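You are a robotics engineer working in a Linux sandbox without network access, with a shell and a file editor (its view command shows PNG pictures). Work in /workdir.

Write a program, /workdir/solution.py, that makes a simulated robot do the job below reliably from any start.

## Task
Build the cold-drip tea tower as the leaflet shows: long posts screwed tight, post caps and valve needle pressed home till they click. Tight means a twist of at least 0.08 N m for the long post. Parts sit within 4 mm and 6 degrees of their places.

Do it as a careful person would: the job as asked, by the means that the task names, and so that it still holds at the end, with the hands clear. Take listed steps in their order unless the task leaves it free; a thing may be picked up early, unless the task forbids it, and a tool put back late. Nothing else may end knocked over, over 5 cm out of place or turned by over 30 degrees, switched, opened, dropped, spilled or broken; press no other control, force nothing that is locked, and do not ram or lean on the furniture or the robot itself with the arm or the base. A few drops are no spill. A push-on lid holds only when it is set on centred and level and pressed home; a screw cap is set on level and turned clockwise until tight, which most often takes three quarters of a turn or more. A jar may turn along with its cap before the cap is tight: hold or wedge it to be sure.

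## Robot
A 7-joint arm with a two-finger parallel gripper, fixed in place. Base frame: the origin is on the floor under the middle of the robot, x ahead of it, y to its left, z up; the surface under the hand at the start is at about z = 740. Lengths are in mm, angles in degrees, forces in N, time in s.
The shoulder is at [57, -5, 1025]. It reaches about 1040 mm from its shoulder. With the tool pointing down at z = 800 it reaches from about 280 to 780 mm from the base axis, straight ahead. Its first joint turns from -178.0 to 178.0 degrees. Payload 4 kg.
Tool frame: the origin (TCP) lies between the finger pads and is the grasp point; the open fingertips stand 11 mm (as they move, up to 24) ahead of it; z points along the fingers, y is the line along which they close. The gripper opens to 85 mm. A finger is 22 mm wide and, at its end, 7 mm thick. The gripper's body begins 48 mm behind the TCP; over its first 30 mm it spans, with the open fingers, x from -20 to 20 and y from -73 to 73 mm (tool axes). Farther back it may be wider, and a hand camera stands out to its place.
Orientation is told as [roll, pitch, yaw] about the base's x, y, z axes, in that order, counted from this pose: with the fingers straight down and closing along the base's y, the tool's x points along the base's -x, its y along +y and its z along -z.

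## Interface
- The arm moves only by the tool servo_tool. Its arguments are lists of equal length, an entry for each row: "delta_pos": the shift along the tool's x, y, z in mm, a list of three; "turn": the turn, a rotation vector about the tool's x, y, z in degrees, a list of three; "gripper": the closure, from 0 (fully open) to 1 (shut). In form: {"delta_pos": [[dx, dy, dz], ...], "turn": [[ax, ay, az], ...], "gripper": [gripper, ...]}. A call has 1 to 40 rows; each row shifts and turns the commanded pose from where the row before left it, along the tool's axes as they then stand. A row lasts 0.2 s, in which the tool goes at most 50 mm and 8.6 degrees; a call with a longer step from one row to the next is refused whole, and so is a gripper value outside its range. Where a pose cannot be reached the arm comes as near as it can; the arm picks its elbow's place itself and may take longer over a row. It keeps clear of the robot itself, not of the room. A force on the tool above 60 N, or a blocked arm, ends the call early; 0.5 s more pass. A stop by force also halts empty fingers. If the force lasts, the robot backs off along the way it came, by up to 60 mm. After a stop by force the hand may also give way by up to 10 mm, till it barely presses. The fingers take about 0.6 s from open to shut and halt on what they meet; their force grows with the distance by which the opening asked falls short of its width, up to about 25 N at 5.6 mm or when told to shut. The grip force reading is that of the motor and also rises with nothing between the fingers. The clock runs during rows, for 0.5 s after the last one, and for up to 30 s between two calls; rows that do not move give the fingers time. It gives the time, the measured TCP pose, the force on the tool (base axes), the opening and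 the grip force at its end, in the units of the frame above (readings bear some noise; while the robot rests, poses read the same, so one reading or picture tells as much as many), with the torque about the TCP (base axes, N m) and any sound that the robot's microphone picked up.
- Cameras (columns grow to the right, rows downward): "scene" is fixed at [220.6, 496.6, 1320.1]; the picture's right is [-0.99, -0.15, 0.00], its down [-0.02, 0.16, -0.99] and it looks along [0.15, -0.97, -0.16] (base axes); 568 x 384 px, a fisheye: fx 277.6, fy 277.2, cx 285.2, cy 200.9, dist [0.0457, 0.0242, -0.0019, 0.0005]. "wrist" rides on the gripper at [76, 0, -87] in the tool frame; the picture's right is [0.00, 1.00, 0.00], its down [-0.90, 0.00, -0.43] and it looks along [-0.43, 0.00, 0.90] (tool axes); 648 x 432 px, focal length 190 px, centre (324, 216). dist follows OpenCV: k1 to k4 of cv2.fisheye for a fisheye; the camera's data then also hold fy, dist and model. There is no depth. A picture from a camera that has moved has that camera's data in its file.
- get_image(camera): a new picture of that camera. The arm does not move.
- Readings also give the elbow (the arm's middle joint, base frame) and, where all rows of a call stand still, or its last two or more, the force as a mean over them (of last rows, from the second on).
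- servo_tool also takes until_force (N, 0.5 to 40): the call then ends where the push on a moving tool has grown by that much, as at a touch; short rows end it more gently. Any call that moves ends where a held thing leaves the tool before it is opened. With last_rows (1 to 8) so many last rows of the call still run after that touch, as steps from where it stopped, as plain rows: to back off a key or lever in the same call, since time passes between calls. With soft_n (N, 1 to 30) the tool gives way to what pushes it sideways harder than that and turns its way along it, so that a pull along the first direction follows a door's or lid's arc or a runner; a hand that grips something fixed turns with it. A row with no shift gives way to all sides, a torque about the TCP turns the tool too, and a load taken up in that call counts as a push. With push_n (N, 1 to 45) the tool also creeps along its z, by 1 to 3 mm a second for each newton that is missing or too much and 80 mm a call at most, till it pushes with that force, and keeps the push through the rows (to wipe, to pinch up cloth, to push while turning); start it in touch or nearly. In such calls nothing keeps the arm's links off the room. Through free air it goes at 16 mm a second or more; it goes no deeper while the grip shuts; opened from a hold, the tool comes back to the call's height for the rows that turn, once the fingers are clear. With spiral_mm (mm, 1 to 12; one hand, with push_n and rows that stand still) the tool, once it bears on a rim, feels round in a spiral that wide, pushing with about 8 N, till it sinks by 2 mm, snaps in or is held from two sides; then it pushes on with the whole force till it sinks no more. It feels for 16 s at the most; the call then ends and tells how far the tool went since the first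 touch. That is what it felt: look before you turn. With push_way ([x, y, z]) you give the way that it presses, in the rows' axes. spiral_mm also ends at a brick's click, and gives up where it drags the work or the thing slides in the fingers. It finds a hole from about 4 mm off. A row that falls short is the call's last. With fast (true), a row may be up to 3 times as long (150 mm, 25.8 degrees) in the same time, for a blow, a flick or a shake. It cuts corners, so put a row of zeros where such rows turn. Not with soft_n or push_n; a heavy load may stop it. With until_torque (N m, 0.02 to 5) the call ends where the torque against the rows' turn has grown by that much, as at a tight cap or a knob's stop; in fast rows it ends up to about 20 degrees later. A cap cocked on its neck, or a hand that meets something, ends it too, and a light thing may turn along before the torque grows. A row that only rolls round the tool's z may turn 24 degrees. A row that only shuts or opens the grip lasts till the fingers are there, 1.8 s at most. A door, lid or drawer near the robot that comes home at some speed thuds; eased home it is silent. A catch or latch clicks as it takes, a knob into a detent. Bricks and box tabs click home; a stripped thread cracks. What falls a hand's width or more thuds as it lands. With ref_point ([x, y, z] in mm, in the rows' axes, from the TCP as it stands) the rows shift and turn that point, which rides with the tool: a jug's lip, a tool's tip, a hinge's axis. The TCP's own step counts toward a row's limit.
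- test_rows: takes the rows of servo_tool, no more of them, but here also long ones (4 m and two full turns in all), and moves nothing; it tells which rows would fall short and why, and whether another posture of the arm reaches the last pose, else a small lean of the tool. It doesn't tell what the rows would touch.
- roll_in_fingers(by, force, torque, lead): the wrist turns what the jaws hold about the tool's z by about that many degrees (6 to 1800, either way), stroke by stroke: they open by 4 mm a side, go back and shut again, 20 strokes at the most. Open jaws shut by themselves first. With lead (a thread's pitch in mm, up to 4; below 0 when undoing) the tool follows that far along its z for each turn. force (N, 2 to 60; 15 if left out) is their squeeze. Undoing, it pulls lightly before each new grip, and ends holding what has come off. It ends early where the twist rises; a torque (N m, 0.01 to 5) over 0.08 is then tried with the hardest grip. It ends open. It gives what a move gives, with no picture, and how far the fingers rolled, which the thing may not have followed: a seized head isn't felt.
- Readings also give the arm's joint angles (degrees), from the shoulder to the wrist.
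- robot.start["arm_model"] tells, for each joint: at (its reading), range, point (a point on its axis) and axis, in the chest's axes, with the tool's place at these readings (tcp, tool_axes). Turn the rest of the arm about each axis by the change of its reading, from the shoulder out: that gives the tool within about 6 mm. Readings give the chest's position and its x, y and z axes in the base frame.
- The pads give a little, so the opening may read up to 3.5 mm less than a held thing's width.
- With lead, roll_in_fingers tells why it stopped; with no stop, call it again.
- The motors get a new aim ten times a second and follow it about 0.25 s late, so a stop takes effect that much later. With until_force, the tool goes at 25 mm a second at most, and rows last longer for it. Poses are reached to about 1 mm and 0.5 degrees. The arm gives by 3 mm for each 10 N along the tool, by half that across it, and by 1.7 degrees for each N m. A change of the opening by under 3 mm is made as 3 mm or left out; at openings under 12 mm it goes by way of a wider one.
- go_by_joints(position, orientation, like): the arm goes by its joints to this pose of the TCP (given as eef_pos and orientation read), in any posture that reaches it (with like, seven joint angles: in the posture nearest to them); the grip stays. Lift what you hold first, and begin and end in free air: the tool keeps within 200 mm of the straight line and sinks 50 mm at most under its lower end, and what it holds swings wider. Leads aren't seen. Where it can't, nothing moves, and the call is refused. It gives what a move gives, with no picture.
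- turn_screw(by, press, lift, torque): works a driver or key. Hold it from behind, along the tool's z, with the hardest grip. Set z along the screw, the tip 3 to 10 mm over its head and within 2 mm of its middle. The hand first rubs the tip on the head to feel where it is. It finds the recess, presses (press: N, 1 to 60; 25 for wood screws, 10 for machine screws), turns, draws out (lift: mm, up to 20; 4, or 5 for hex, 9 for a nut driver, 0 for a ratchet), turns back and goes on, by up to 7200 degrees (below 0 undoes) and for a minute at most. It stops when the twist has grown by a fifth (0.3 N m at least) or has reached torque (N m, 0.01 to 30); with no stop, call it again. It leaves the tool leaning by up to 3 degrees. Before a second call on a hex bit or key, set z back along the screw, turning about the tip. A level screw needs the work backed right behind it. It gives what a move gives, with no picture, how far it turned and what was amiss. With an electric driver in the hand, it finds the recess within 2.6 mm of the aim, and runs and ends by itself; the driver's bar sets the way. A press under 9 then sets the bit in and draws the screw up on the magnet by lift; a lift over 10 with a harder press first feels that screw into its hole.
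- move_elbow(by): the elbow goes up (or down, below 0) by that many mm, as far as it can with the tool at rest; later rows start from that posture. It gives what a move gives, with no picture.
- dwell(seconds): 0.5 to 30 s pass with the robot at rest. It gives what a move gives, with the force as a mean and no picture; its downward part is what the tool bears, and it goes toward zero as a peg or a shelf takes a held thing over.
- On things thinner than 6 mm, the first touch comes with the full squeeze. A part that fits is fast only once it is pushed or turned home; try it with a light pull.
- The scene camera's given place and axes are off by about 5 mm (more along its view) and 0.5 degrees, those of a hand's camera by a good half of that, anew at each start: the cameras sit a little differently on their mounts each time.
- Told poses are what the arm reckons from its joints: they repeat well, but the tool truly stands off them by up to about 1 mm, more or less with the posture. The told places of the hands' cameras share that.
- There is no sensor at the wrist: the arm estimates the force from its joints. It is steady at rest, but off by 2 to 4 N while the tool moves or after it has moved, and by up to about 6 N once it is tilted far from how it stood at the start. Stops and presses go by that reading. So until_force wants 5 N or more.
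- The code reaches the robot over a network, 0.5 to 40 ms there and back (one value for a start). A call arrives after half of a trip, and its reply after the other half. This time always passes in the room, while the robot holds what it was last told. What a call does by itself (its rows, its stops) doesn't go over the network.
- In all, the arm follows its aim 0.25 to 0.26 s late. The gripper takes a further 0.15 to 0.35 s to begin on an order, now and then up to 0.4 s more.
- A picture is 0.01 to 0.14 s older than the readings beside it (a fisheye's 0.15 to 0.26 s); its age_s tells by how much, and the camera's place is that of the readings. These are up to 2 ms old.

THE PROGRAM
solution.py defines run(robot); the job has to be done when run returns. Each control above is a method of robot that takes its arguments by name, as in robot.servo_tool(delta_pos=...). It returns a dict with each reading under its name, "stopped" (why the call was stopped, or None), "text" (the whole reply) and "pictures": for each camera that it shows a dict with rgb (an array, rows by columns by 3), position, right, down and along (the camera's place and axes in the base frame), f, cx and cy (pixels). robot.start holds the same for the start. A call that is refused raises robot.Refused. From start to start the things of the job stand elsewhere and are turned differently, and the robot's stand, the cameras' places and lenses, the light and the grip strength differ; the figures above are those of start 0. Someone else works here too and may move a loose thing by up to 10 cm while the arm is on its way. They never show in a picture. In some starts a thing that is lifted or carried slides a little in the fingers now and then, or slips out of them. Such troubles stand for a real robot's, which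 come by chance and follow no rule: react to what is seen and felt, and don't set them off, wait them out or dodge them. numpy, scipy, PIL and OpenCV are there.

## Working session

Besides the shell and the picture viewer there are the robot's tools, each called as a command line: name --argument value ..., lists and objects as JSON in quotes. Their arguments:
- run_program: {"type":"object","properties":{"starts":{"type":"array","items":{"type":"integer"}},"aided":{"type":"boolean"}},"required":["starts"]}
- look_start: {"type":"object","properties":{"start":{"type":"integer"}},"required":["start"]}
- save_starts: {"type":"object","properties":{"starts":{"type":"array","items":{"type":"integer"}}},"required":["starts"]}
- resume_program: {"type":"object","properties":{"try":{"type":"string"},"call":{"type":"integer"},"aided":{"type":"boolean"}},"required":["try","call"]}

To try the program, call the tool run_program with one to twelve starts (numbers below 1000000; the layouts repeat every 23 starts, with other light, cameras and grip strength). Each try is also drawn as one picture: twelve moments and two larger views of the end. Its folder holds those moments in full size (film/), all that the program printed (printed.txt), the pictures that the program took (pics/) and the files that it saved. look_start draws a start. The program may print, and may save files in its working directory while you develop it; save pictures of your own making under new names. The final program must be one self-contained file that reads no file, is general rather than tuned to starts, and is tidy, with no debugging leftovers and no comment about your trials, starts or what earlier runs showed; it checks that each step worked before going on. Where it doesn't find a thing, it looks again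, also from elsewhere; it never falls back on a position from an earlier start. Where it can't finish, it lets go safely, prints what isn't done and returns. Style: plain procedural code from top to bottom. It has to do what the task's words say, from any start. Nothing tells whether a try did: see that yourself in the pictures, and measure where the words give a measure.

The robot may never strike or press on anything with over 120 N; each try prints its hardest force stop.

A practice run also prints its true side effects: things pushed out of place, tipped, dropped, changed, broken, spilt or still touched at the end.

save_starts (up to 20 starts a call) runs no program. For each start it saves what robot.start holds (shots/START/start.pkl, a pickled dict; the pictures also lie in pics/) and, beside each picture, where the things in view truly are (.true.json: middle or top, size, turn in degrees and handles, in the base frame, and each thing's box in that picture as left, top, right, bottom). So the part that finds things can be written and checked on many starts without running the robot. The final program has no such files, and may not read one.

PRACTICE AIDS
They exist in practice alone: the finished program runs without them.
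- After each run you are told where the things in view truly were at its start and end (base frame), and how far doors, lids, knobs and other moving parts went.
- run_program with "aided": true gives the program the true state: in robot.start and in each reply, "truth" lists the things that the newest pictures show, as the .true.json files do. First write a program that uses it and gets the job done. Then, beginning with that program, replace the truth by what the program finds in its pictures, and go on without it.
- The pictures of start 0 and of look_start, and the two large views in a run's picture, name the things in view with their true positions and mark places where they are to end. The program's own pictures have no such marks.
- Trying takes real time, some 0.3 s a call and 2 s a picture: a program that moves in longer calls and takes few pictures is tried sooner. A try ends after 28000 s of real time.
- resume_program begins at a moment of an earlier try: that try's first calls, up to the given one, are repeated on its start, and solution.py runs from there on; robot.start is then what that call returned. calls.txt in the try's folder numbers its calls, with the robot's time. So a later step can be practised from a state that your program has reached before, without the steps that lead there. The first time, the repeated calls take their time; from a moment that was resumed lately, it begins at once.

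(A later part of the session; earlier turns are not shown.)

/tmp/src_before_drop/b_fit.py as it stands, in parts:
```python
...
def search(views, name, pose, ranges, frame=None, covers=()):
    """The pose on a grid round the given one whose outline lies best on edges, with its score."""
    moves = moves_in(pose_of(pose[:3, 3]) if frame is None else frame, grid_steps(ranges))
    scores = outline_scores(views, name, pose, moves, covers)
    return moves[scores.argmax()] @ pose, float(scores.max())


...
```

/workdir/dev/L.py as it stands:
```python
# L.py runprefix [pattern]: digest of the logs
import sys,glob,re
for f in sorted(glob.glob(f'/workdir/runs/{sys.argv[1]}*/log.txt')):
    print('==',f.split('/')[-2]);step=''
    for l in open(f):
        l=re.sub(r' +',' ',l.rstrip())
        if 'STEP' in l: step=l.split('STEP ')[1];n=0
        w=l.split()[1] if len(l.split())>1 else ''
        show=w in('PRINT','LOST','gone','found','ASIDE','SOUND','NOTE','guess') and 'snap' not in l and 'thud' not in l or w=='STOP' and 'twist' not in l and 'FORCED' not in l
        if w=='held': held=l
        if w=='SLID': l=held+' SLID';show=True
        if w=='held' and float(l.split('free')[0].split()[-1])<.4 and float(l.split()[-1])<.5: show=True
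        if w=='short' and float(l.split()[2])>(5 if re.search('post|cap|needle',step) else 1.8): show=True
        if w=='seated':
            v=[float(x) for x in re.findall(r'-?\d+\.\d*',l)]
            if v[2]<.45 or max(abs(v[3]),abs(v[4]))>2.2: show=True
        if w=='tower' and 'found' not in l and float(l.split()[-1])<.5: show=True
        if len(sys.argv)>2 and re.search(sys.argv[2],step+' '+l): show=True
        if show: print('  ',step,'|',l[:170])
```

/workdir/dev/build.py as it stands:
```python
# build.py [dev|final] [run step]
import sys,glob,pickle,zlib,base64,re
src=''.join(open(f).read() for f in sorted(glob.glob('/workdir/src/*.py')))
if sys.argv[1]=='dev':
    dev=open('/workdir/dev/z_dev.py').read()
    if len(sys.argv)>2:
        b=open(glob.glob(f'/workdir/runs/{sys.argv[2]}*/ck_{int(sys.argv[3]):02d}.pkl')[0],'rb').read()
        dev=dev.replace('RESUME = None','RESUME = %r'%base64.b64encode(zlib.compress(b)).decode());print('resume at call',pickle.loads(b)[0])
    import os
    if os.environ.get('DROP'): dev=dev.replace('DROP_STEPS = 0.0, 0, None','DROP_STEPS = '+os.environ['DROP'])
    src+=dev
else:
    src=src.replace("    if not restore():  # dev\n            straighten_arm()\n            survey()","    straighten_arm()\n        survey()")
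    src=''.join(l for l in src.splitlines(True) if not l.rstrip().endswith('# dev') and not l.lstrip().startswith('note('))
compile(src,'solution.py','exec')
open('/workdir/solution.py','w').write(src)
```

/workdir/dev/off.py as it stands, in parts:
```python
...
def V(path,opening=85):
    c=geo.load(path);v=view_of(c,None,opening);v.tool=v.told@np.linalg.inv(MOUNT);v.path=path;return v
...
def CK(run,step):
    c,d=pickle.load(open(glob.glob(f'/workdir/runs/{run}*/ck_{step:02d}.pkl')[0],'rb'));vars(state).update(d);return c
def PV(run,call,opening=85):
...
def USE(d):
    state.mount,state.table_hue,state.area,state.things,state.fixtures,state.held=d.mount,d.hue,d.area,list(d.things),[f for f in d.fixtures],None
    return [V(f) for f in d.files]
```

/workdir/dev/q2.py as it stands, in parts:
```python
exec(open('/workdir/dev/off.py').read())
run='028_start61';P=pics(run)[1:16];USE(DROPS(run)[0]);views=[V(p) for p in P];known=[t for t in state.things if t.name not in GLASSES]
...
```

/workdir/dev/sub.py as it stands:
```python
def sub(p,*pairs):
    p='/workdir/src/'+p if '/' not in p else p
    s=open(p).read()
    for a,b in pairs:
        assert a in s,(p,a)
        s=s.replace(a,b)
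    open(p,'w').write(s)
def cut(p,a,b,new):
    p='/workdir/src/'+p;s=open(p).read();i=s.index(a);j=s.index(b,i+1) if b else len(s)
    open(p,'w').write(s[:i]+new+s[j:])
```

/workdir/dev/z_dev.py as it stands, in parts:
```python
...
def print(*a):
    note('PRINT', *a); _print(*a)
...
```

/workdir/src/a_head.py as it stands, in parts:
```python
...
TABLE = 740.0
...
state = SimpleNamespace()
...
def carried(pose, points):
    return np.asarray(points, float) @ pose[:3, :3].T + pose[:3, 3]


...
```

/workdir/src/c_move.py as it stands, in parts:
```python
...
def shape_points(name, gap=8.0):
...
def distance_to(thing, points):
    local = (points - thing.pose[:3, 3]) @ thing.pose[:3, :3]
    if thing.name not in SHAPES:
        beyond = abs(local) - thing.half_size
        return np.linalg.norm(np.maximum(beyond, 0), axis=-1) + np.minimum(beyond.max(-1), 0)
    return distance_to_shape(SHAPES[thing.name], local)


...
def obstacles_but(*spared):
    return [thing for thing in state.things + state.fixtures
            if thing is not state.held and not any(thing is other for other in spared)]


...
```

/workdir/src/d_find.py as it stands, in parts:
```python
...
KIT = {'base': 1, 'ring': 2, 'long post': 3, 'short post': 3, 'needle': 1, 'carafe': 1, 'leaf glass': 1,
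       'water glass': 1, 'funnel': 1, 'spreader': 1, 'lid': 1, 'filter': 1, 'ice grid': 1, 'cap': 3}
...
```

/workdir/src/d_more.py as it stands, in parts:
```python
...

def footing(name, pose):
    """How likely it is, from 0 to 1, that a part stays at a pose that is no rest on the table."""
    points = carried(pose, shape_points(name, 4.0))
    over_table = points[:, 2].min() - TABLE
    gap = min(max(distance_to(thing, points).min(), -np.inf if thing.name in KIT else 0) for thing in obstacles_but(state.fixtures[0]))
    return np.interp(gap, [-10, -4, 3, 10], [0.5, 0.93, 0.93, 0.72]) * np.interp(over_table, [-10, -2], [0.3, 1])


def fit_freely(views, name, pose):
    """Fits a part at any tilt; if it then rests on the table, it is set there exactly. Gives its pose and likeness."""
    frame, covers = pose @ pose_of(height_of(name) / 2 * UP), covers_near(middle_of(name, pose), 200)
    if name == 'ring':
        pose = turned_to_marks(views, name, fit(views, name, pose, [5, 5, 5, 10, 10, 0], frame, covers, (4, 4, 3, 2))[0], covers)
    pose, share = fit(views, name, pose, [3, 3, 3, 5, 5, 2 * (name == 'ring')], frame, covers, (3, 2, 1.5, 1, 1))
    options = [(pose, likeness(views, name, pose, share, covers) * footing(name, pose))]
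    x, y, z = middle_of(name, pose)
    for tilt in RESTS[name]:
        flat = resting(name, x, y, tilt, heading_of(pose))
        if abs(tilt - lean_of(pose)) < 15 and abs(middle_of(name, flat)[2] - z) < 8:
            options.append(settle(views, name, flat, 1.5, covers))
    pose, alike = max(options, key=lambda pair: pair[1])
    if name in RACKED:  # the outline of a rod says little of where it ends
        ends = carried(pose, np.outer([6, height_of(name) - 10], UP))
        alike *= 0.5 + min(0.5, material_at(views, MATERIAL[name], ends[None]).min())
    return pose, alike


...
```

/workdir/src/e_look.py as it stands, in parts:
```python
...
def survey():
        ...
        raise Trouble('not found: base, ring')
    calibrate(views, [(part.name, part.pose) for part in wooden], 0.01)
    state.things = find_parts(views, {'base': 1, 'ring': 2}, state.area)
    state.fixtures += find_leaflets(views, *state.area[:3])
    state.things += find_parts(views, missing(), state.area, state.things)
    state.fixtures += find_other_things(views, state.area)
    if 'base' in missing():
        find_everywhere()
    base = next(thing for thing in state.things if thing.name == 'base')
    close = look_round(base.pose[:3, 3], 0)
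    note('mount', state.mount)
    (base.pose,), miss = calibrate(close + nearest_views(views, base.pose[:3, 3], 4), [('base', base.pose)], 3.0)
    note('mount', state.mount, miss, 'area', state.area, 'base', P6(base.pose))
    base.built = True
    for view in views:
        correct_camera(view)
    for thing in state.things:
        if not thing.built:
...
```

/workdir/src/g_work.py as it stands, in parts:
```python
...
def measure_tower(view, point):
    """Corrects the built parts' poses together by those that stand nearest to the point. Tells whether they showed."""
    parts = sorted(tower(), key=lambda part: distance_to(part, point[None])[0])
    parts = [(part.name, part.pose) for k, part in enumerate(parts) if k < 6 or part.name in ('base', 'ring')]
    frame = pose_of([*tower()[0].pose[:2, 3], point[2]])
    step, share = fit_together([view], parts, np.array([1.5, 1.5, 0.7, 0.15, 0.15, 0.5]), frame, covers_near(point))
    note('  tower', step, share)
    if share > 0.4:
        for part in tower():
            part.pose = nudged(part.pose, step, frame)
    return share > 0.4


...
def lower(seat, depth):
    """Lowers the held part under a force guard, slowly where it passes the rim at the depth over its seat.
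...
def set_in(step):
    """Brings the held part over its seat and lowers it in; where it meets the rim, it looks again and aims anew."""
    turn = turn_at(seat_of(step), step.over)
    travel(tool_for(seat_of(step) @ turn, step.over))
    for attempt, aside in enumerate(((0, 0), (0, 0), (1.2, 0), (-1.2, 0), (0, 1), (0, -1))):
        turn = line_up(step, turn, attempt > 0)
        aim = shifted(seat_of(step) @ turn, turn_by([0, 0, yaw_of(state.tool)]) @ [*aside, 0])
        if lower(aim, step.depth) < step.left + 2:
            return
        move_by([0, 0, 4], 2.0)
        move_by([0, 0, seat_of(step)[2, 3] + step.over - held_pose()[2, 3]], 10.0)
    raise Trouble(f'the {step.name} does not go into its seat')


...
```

```bash
cd /workdir && sed -i 's/tower()\[0\]/state.base/g' src/*.py dev/z_dev.py && python - <<'EOF'
exec(open('dev/sub.py').read())
sub('e_look.py',("    base = next(thing for thing in state.things if thing.name == 'base')\n","    base = state.base = next(thing for thing in state.things if thing.name == 'base')\n"))
sub('g_work.py',("        if lower(aim, step.depth) < step.left + 2:\n","        if -4 < lower(aim, step.depth) < step.left + 2:\n"))
cut('d_more.py',"def footing","def fit_freely",'''def footing(name, pose):
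    """How likely it is, from 0 to 1, that a part stays at a pose that is no rest on the table."""
    points = carried(pose, shape_points(name, 4.0))
    over_table = points[:, 2].min() - TABLE
    props = [thing for thing in obstacles_but(state.fixtures[0]) if over_table < 8 or thing.name not in ('wall', 'leaflet')]
    gap = min(max(distance_to(thing, points).min(), -np.inf if thing.name in KIT else 0) for thing in props)
    unpropped = np.interp(over_table, [40, 90], [0.72, 0.2])
    return np.interp(gap, [-10, -4, 3, 10], [0.5, 0.93, 0.93, unpropped]) * np.interp(over_table, [-10, -2], [0.3, 1])


''')
sub('dev/off.py',("vars(state).update(d);return c","vars(state).update(d);state.base=next(t for t in state.things if t.name=='base');return c"),
("    return [V(f) for f in d.files]","    state.base=next(t for t in state.things if t.name=='base')\n    return [V(f) for f in d.files]"))
EOF
grep -n "state.base" src/*.py | cut -c1-140; python dev/L.py 031 | grep -v "12 ring" | cut -c1-190; python - <<'EOF'
import glob,re
for f in sorted(glob.glob('/workdir/runs/031*/moves.txt')):
    J=[eval(re.search(r"J (\[[^\]]*\])",l).group(1)) for l in open(f)][3:]
    import numpy as np;J=np.array(J);print(f[-22:-10],J.min(0),J.max(0))
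EOF
python dev/build.py dev
```

```text
src/e_look.py:91:    base = state.base = next(thing for thing in state.things if thing.name == 'base')
src/g_work.py:97:    frame = pose_of([*state.base.pose[:2, 3], point[2]])
src/g_work.py:108:    base = state.base
src/g_work.py:123:    base = state.base.pose
src/h_run.py:36:    usable = (gap > size + 18) & (radius > 300) & (radius < 680) & (np.linalg.norm((points - state.base.pose[:3, 3])[:, :2],
src/h_run.py:112:    near_tower = np.linalg.norm((part.pose - state.base.pose)[:2, 3]) < 90
== 031_start51
   2 long post | [98] held [-0.44 -0.38 -0.44 0.08 0.14 -0. ] 0.79 free [-0.03 -0.39 -1.07 0.08 0.01 -0. ] 0.84 SLID
   3 carafe | [122] held [-0.19 -0.05 0.2 -0.06 0.03 0. ] 0.35 free [-0.43 0.04 0.51 -0.06 0.11 0. ] 0.35
== 031_start53
   5 ring | [161] held [ 0.26 0.11 0.12 -0.01 0.03 0.19] 0.28 free [ 0.53 0.12 6.82 -0.63 -0.43 -0.02] 0.9 SLID
== 031_start54
== 031_start61
== 031_start62
   3 carafe | [153] held [-0.59 0.15 -0.17 -0. -0.34 0. ] 0.31 free [-0.85 0.19 -0.64 0.19 -0.64 -0. ] 0.34
/031_start51 [ -50.2    2.4  -27.1   25.8  -53.7   33.6 -168.8] [ 70.7  69.8  75.3 118.2  17.6 111.1 140.3]
/031_start53 [ -64.    -1.2  -30.1   22.   -65.3   24.3 -175.3] [ 86.5  70.1 107.5 122.8  23.2 103.9 156.6]
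/031_start54 [ -68.8   -1.2  -75.8   20.   -80.    22.6 -175.3] [ 67.5  65.   82.7 132.3  50.1 105.5 134.4]
/031_start61 [ -59.9    5.1  -86.9   19.1  -46.7   33.6 -175.4] [ 60.3  71.6  74.7 119.3  57.6 104.9 133.7]
/031_start62 [ -49.1    7.   -29.1   22.7  -46.6   16.3 -175.6] [ 60.9  66.4  63.8 131.1  39.8 106.8 139.4]
```

run_program --starts '[51,54,63,64]' --aided true

```text
start 51: the program ran to its end; ended at 3106 s after 1502 calls; force stops 0; side effects: none; picture: runs/032_start51/film.png
truly, at the start (base frame, mm): tower base middle [600.0, -22.0, 757.0], turned -88.0 degrees; short post middle [502.0, 361.0, 791.0], turned 85.0 degrees; short post middle [551.0, 356.0, 791.0], turned 85.0 degrees; short post middle [601.0, 351.0, 791.0], turned 85.0 degrees; shelf ring middle [503.0, 206.0, 747.0], turned 103.0 degrees; shelf ring middle [719.0, 208.0, 747.0], turned 161.0 degrees; glass carafe middle [841.0, -138.0, 779.0], turned 29.0 degrees; carafe funnel middle [604.0, -295.0, 748.0], turned -77.0 degrees; short leaf glass middle [563.0, -182.0, 776.0], turned -86.0 degrees; tall water glass middle [919.0, -256.0, 787.0], turned 125.0 degrees; stemmed leaf filter middle [435.0, -35.0, 777.0], turned 86.0 degrees; drip spreader middle [524.0, -295.0, 748.0], turned 83.0 degrees; ice grid middle [482.0, -422.0, 773.0], turned -69.0 degrees; wooden lid middle [423.0, -124.0, 748.0], turned -179.0 degrees; long post middle [506.0, 408.0, 827.0], turned 85.0 degrees; post cap middle [419.0, -192.0, 750.0], turned -122.0 degrees
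truly, at the end (base frame, mm): tower base middle [601.0, -22.0, 757.0], turned -88.0 degrees; short post middle [566.0, 34.0, 959.0], turned 73.0 degrees; shelf ring middle [601.0, -22.0, 987.0], turned 152.0 degrees; shelf ring middle [601.0, -22.0, 906.0], turned -87.0 degrees; glass carafe middle [602.0, -22.0, 803.0], turned -163.0 degrees; tall water glass middle [922.0, -254.0, 787.0], turned 76.0 degrees; ice grid middle [482.0, -422.0, 773.0], turned -69.0 degrees; wooden lid middle [423.0, -124.0, 748.0], turned -179.0 degrees; long post middle [566.0, 34.0, 845.0], turned 76.0 degrees; long post middle [570.0, -80.0, 845.0], turned 47.0 degrees; post cap middle [566.0, 34.0, 1005.0], turned 14.0 degrees; glass holder middle [704.0, -355.0, 749.0], turned -90.0 degrees
Trouble: the water glass cannot be lined up
Trouble: the water glass cannot be lined up
Trouble: the water glass cannot be lined up
Trouble: the water glass cannot be lined up
Trouble: the water glass cannot be lined up
Trouble: the water glass cannot be lined up
Trouble: the water glass cannot be lined up
Trouble: the water glass cannot be lined up
Stopped: the water glass cannot be lined up
Not done: water glass, needle, ice grid, lid
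END done 16 cpu 173 time 3106.3

start 54: the program ran to its end; ended at 1086 s after 509 calls; force stops 0; side effects: none; picture: runs/032_start54/film.png
truly, at the start (base frame, mm): tower base middle [464.0, 80.0, 757.0], turned -90.0 degrees; short post middle [451.0, 440.0, 791.0], turned 99.0 degrees; short post middle [501.0, 448.0, 791.0], turned 99.0 degrees; short post middle [550.0, 456.0, 791.0], turned 99.0 degrees; shelf ring middle [349.0, 292.0, 747.0], turned 110.0 degrees; shelf ring middle [541.0, 292.0, 747.0], turned 160.0 degrees; glass carafe middle [619.0, 82.0, 779.0], turned -94.0 degrees; carafe funnel middle [496.0, -61.0, 748.0], turned 163.0 degrees; short leaf glass middle [437.0, -238.0, 767.0], turned -53.0 degrees; tall water glass middle [706.0, -164.0, 787.0], turned 154.0 degrees; stemmed leaf filter middle [341.0, -232.0, 777.0], turned 72.0 degrees; drip spreader middle [287.0, -145.0, 748.0], turned -129.0 degrees; ice grid middle [456.0, -396.0, 773.0], turned -63.0 degrees; wooden lid middle [645.0, -64.0, 748.0], turned 58.0 degrees; long post middle [444.0, 488.0, 827.0], turned 99.0 degrees; post cap middle [305.0, 136.0, 750.0], turned 31.0 degrees
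truly, at the end (base frame, mm): tower base middle [464.0, 80.0, 757.0], turned -90.0 degrees; short post middle [431.0, 138.0, 959.0], turned 84.0 degrees; shelf ring middle [464.0, 80.0, 987.0], turned 150.0 degrees; shelf ring middle [465.0, 80.0, 906.0], turned 150.0 degrees; glass carafe middle [464.0, 81.0, 803.0], turned -44.0 degrees; short leaf glass middle [464.0, 80.0, 894.0], turned -145.0 degrees; tall water glass middle [463.0, 81.0, 1003.0], turned 179.0 degrees; ice grid middle [463.0, 80.0, 1031.0], turned -3.0 degrees; wooden lid middle [463.0, 81.0, 1052.0], turned 72.0 degrees; long post middle [431.0, 23.0, 845.0], turned 75.0 degrees; post cap middle [431.0, 23.0, 1005.0], turned 85.0 degrees; long post middle [530.0, 80.0, 845.0], turned 59.0 degrees; post cap middle [530.0, 81.0, 1005.0], turned 17.0 degrees; long post middle [431.0, 138.0, 845.0], turned 99.0 degrees; post cap middle [431.0, 138.0, 1005.0], turned 156.0 degrees; copper valve needle middle [463.0, 81.0, 1019.0], turned 58.0 degrees
END done 20 cpu 62 time 1085.9

start 63: the program ran to its end; ended at 1140 s after 544 calls; force stops 0; side effects: none; picture: runs/032_start63/film.png
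truly, at the start (base frame, mm): tower base middle [514.0, 130.0, 757.0], turned -90.0 degrees; short post middle [473.0, 523.0, 791.0], turned 111.0 degrees; short post middle [520.0, 541.0, 791.0], turned 111.0 degrees; short post middle [566.0, 558.0, 791.0], turned 111.0 degrees; shelf ring middle [387.0, 357.0, 747.0], turned -3.0 degrees; shelf ring middle [594.0, 358.0, 747.0], turned 159.0 degrees; glass carafe middle [351.0, 84.0, 779.0], turned -135.0 degrees; carafe funnel middle [520.0, -21.0, 748.0], turned 179.0 degrees; short leaf glass middle [568.0, -403.0, 776.0], turned -30.0 degrees; tall water glass middle [339.0, -236.0, 787.0], turned 177.0 degrees; drip spreader middle [695.0, 47.0, 748.0], turned -123.0 degrees; ice grid middle [444.0, -226.0, 773.0], turned -40.0 degrees; wooden lid middle [315.0, 190.0, 748.0], turned 107.0 degrees; long post middle [456.0, 568.0, 827.0], turned 111.0 degrees; post cap middle [520.0, -212.0, 750.0], turned 12.0 degrees; long post middle [503.0, 586.0, 827.0], turned 111.0 degrees
truly, at the end (base frame, mm): tower base middle [514.0, 130.0, 757.0], turned -90.0 degrees; short post middle [481.0, 187.0, 959.0], turned 91.0 degrees; shelf ring middle [515.0, 131.0, 906.0], turned 30.0 degrees; shelf ring middle [514.0, 130.0, 987.0], turned 150.0 degrees; glass carafe middle [515.0, 130.0, 803.0], turned -90.0 degrees; tall water glass middle [515.0, 130.0, 1003.0], turned -143.0 degrees; ice grid middle [516.0, 129.0, 1031.0], turned 6.0 degrees; wooden lid middle [515.0, 130.0, 1052.0], turned 90.0 degrees; long post middle [481.0, 187.0, 845.0], turned 82.0 degrees; post cap middle [481.0, 73.0, 1005.0], turned 36.0 degrees; long post middle [481.0, 73.0, 845.0], turned 66.0 degrees; post cap middle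 [580.0, 130.0, 1005.0], turned 61.0 degrees; post cap middle [481.0, 187.0, 1005.0], turned -157.0 degrees; copper valve needle middle [516.0, 130.0, 1019.0], turned 66.0 degrees
Trouble: the ring is not where it was
END done 20 cpu 64 time 1139.6

start 64: the program ran to its end; ended at 1499 s after 820 calls; force stops 0; side effects: none; picture: runs/032_start64/film.png
truly, at the start (base frame, mm): tower base middle [519.0, -72.0, 757.0], turned -90.0 degrees; short post middle [578.0, 316.0, 791.0], turned 80.0 degrees; short post middle [627.0, 308.0, 791.0], turned 80.0 degrees; short post middle [677.0, 299.0, 791.0], turned 80.0 degrees; shelf ring middle [473.0, 162.0, 747.0], turned 105.0 degrees; shelf ring middle [684.0, 140.0, 747.0], turned 87.0 degrees; glass carafe middle [700.0, -153.0, 779.0], turned 22.0 degrees; carafe funnel middle [721.0, -259.0, 748.0], turned -180.0 degrees; short leaf glass middle [746.0, -352.0, 767.0], turned -83.0 degrees; tall water glass middle [381.0, -556.0, 787.0], turned 16.0 degrees; stemmed leaf filter middle [398.0, -379.0, 777.0], turned -85.0 degrees; drip spreader middle [557.0, -380.0, 748.0], turned 11.0 degrees; ice grid middle [516.0, -521.0, 773.0], turned -59.0 degrees; wooden lid middle [531.0, -244.0, 748.0], turned -124.0 degrees; long post middle [587.0, 364.0, 827.0], turned 80.0 degrees; post cap middle [404.0, -282.0, 750.0], turned -105.0 degrees
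truly, at the end (base frame, mm): tower base middle [519.0, -72.0, 757.0], turned -90.0 degrees; short post middle [486.0, -129.0, 959.0], turned 45.0 degrees; shelf ring middle [519.0, -72.0, 906.0], turned 150.0 degrees; shelf ring middle [519.0, -72.0, 987.0], turned 150.0 degrees; glass carafe middle [519.0, -72.0, 803.0], turned -22.0 degrees; short leaf glass middle [520.0, -71.0, 894.0], turned -59.0 degrees; tall water glass middle [520.0, -72.0, 1003.0], turned 67.0 degrees; stemmed leaf filter middle [521.0, -71.0, 910.0], turned -45.0 degrees; ice grid middle [521.0, -72.0, 1031.0], turned -24.0 degrees; wooden lid middle [520.0, -72.0, 1052.0], turned -108.0 degrees; post cap middle [486.0, -129.0, 1005.0], turned -82.0 degrees; long post middle [585.0, -72.0, 845.0], turned 40.0 degrees; post cap middle [585.0, -72.0, 1005.0], turned -82.0 degrees; long post middle [486.0, -129.0, 845.0], turned 65.0 degrees; post cap middle [486.0, -15.0, 1005.0], turned 3.0 degrees; copper valve needle middle [520.0, -72.0, 1019.0], turned 36.0 degrees
Trouble: the ring does not go into its seat
Trouble: the ring does not go into its seat
Trouble: the ring does not go into its seat
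END done 20 cpu 72 time 1498.9
```

```bash
cd /workdir && python dev/L.py 032 | cut -c1-190 | grep -v "16 water" | head -50; sed -n '/STEP 16 /,$p' runs/032_start51/log.txt | tr -s ' ' | cut -c1-170 | head -24; sed -n '/STEP 5 /,$p' runs/032_start64/log.txt | tr -s ' ' | cut -c1-170 | head -20
```

```text
== 032_start51
   3 carafe | [121] held [ 0.07 -0.42 0. -0.11 -0.22 0. ] 0.34 free [ 0.19 -0.41 -0.15 -0.16 -0.26 0. ] 0.34
   14 cap | [363] held [-0.05 -0.1 -0.05 0. 0.02 0. ] 0.43 free [-0.01 -0.17 -0.17 0.01 -0.2 0. ] 0.5 SLID
== 032_start54
   14 cap | [380] held [ 0.16 0.15 0.14 -0.01 -0.04 -0. ] 0.36 free [-0.04 0.08 0.55 -0.01 -0.82 -0. ] 0.42
   19 lid | [509] PRINT END done 20 cpu 62 time 1085.9
== 032_start63
   12 ring | [339] PRINT Trouble: the ring is not where it was
   12 ring | [355] guess ring [509. 376. 748.] 0 0.96
   12 ring | [355] found again [('ring', array([509., 376., 748.]), 0, -76, 0.9)]
   19 lid | [544] PRINT END done 20 cpu 64 time 1139.6
== 032_start64
   0 long post | [41] ASIDE leaf glass [ 711.45 -356.4 763.61 56.04 10.13] [423.09 367.02 763.61 -55.86 11.11] 83.7
   2 long post | [130] held [-0.23 -0.31 -0.2 -0.13 0. -0. ] 0.77 free [ 0.16 -0.35 -0.86 -0.17 -0.18 -0. ] 0.83 SLID
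   5 ring | [200] short 26.84 [-0.02 -0.34] [-1.9, 0.3, -1.3] [-0.13, -0.23, -0.13]
   5 ring | [208] short 25.54 [-0.56 -0.69] [-1.4, -0.6, -0.1] [0.12, -0.06, -0.15]
   5 ring | [217] short 27.54 [ 0.79 -0.54] [-0.1, 0.6, -0.5] [0.0, 0.05, 0.02]
   6 leaf glass | [252] held [ 0.07 -0.09 1.2 -0.08 0.34 -0. ] 0.61 free [-0.71 -0.26 3.11 -0.25 -0.14 -0. ] 0.73 SLID
   12 ring | [394] short 23.53 [ 0.43 -0.58] [0.2, 1.3, -0.2] [-0.09, 0.0, -0.01]
   12 ring | [401] short 23.7 [0.77 0.3 ] [0.1, 0.5, -0.8] [-0.09, -0.05, -0.05]
   12 ring | [409] short 23.84 [0.56 0.03] [0.2, -0.9, -0.1] [0.24, 0.06, 0.04]
   12 ring | [417] short 15.33 [ 0.32 -0.51] [-1.2, -0.5, -1.6] [0.08, -0.21, 0.15]
   12 ring | [420] held [ 0.44 0.11 -0.38 0.22 -0.05 -0.29] 0.35 free [ 0.04 0. -0.78 -0.04 7.79 0.01] 0.94 SLID
   12 ring | [427] short 23.32 [-0.1 -0.28] [-0.1, 1.1, -0.7] [-0.17, -0.1, 0.01]
   12 ring | [434] short 23.42 [-0.27 0.3 ] [0.4, -0.6, -0.3] [0.03, -0.07, 0.06]
   12 ring | [436] PRINT Trouble: the ring does not go into its seat
   12 ring | [463] short 23.68 [0.08 0.04] [-1.5, 1.5, 0.3] [-0.2, -0.23, -0.02]
   12 ring | [470] short 23.71 [ 0.13 -0.27] [0.3, 0.8, -1.9] [0.05, 0.02, 0.05]
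   12 ring | [478] short 23.99 [ 0.22 -0.52] [-0.7, 0.5, -1.1] [0.0, -0.18, -0.1]
   12 ring | [486] short 15.08 [-0.31 -0.81] [0.8, -0.7, -2.0] [0.02, 0.08, 0.08]
   12 ring | [489] held [ 0.21 -0.02 -0.38 0.2 -0.02 -0.08] 0.37 free [-0.02 -0.01 -0.75 -0.01 7.5 0.08] 0.91 SLID
   12 ring | [495] short 23.17 [-0.44 -0.76] [-0.5, 0.4, 0.3] [0.01, 0.06, 0.09]
   12 ring | [503] short 23.31 [ 0.14 -0.21] [-1.2, -0.7, 0.2] [0.06, -0.12, -0.06]
   12 ring | [505] PRINT Trouble: the ring does not go into its seat
   12 ring | [531] short 23.6 [0.03 0.06] [-0.5, -0.1, 0.4] [-0.05, -0.15, 0.08]
   12 ring | [539] short 23.61 [ 0.23 -0.62] [-1.0, -0.5, -1.4] [0.16, -0.14, 0.09]
   12 ring | [547] short 23.76 [ 0.41 -0.2 ] [0.2, 0.2, 0.2] [0.05, -0.06, -0.04]
   12 ring | [555] short 14.84 [ 0.44 -0.35] [-2.1, 0.4, -3.1] [-0.11, -0.35, -0.03]
   12 ring | [558] held [ 0.01 0.11 -0.38 0.21 -0.08 -0.1 ] 0.32 free [-0.12 -0.02 -1.01 0.23 7.52 -0.07] 0.93 SLID
   12 ring | [565] short 23.4 [ 0.12 -0.28] [-0.5, -0.2, -1.7] [0.14, 0.0, -0.09]
   12 ring | [573] short 16.63 [0.09 0.22] [-1.2, -0.9, -2.8] [0.21, -0.14, -0.03]
   12 ring | [575] PRINT Trouble: the ring does not go into its seat
   12 ring | [577] held [ 0.24 0.19 0.42 -0.13 -0.32 0.22] 0.39 free [-0.01 -0.04 -0.11 1.96 -5.39 -0.28] 0.88 SLID
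   12 ring | [603] short 23.46 [ 0.39 -0.31] [0.7, 0.5, 0.4] [-0.02, 0.01, 0.02]
   12 ring | [610] short 23.42 [0.25 0.04] [0.7, -0.3, -1.5] [0.14, 0.16, 0.06]
   12 ring | [618] short 23.6 [ 0.11 -0.15] [-0.9, 0.3, -0.3] [-0.02, -0.12, 0.03]
   12 ring | [626] short 15.6 [ 0.37 -0.59] [-1.1, 0.7, -3.0] [-0.05, -0.19, 0.1]
   12 ring | [629] held [ 0.34 0.13 -0.4 0.33 -0.06 -0.19] 0.35 free [ 0.21 -0. -0.58 0.19 7.61 -0.11] 0.91 SLID
   12 ring | [636] short 23.59 [ 0.3 -0.8] [0.3, 0.6, 0.6] [-0.04, 0.02, 0.07]
   15 cap | [715] held [ 0.68 -0.27 0.52 0. 0.03 0. ] 0.79 free [ 0. -0.38 1.94 0.01 0.78 0. ] 0.9 SLID
[401] STEP 16 water glass
[401] way [ 918.38 -255.54 740. 0. -0. ] merit -2.48 open 77.4 tilt 45.0 terms [-16.69 887.07 823.45 11.69 9.12 -44.07]
[405] hover [-0.27 0.54 -0. ] 0.62
[408] close [ 0.16 -0.09 -0. ] 0.48 off [ 0.42 0.13 -0.03 0.14 -0.2 0.03]
[409] width 57.9
[409] in hand [-0.11 0. -0.17 0. -0. 0. ]
[416] held [-0.32 -0.21 0.79 -0.16 -0.68 -0. ] 0.56 free [-0.36 -0.26 0.62 -0.01 -1.28 -0. ] 0.53
[416] tower [0. 0. 0. 0. 0. 0.] 0.0
[429] tower found [599.99 -21.29 740. -0. 0. -47.84] [601.81 -20.72 739.97 0.16 -0.51 31.42]
[436] held [-0.1 -0.01 0.1 -0.07 0.09 -0. ] 0.55 free [-0.14 -0.06 -0.38 0.04 -1.29 0. ] 0.5
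[436] tower [0. 0. 0. 0. 0. 0.] 0.0
[449] tower found [600.14 -21.54 740. 0. 0. -36.37] [599.99 -21.29 740. 0. -0. 72.16]
[455] held [ 0.08 -0.01 0.02 -0.04 0.13 -0. ] 0.56 free [-0.03 -0.03 -0.57 0.01 -1.68 0. ] 0.51
[455] tower [0. 0. 0. 0. 0. 0.] 0.0
[467] tower found [600.26 -21.29 740. 0. 0. -31.07] [600.14 -21.54 740. 0. 0. 83.63]
[475] held [-0.01 0.01 -0.02 -0.06 -0.03 -0. ] 0.57 free [-0.13 -0.02 -0.6 0.01 -1.85 0. ] 0.52
[475] tower [0. 0. 0. 0. 0. 0.] 0.0
[487] tower found [600.06 -21.13 740. -0. 0. -38.22] [600.26 -21.29 740. 0. 0. 88.93]
[494] held [-0.11 0.02 0.06 0.01 -0.06 0. ] 0.58 free [-8.01 -0.13 10.83 0.04 -1.76 0. ] 0.54
[494] tower [0. 0. 0. 0. 0. 0.] 0.0
[507] tower found [600.34 -21.47 740. 0. 0. -23.18] [600.06 -21.13 740. 0. 0. 81.78]
[513] PRINT Trouble: the water glass cannot be lined up
[518] held [-0.04 -0.02 0. -0.04 -0.07 -0. ] 0.58 free [-0.08 -0.06 -0.4 0.05 -1.34 0. ] 0.55
[522] at 6.0 [-0.7 -0.2 0.12 -0.19 -0.1 -0.12]
[183] STEP 5 ring
[183] way [472.69 163.04 740. -0. -0. ] merit 18.9 open 72 tilt 0.0 terms [ 15.92 415.74 763.03 -30.64 -0. -0. ]
[186] hover [-0.17 0.04 0. ] 0.91
[189] close [-0.14 -0.25 -0. ] 0.89 off [-0.36 0.03 1.23 -0.17 -0.11 -0.06]
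[191] width 53.2
[191] in hand [ 0.04 0. 0.27 -0. -0.1 -0. ]
[195] held [-0.26 -0.31 0.33 -0.14 -0.26 -0.26] 0.91 free [-0.28 -0.33 0.36 -0.12 -0.32 -0.23] 0.92
[195] tower [ 0.48 -0.38 0.03 0.01 -0.03 -0.09] 0.77
[198] at 31 [-0.19 -0.38 0.74 -0.29 0.02 0.22]
[200] short 26.84 [-0.02 -0.34] [-1.9, 0.3, -1.3] [-0.13, -0.23, -0.13]
[203] held [-0.06 -0.01 0.02 0.01 0.04 0.05] 0.94 free [-0.09 -0.01 0.03 0.02 0.06 0.07] 0.94
[203] tower [-0.04 -0.15 0.09 0.02 -0.01 -0.29] 0.78
[206] at 31 [ 0.01 -0.13 0.53 -0.26 -0.01 0.46]
[208] short 25.54 [-0.56 -0.69] [-1.4, -0.6, -0.1] [0.12, -0.06, -0.15]
[211] held [-0.01 0.01 0.01 0. -0.02 0.03] 0.93 free [-0.01 0. 0. 0. -0.02 0.02] 0.94
[211] tower [-0.08 0.27 0.05 0.02 -0.01 -0.31] 0.82
[215] at 31 [ 0.39 -0.34 0.34 0.14 0.12 -0.15]
[217] short 27.54 [ 0.79 -0.54] [-0.1, 0.6, -0.5] [0.0, 0.05, 0.02]
[220] held [-0.01 -0. -0.04 0. -0.16 0.02] 0.92 free [-0.03 -0. -0.04 0.01 -0.2 0.05] 0.94
[220] tower [ 0.11 -0.16 0.08 0.01 -0.01 -0.34] 0.8
```

```bash
cd /workdir && ls && wc -l src/*.py && ls dev && ls -d tries/* 2>/dev/null | tail -20
```

```text
dev
pics
runs
shots
solution.py
src
start0
v
  117 src/a_head.py
  276 src/b_fit.py
  315 src/c_move.py
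  311 src/d_find.py
  135 src/d_more.py
  139 src/e_look.py
  119 src/f_plan.py
  286 src/g_work.py
  196 src/h_run.py
 1894 total
L.py
build.py
cache_014_start23.pkl
cache_014_start24.pkl
cache_014_start26.pkl
cache_014_start27.pkl
cache_014_start28.pkl
cache_014_start31.pkl
cache_014_start32.pkl
cache_014_start33.pkl
cache_014_start34.pkl
cache_014_start39.pkl
cache_014_start41.pkl
crop.py
exp.py
fall.py
geo.py
hand.py
held.py
k2.npy
kin.py
leaf.py
lib0.py
m1.py
m2.py
m3.py
meas.py
mkheld.py
mont.py
o1.py
o2.py
off.py
p1.py
p2.py
plan.py
q.py
q2.py
s1.py
s2.py
s3.py
s4.py
s5.py
s6.py
sub.py
t1.py
t2.py
t3.py
top.py
tr.py
z_dev.py
```

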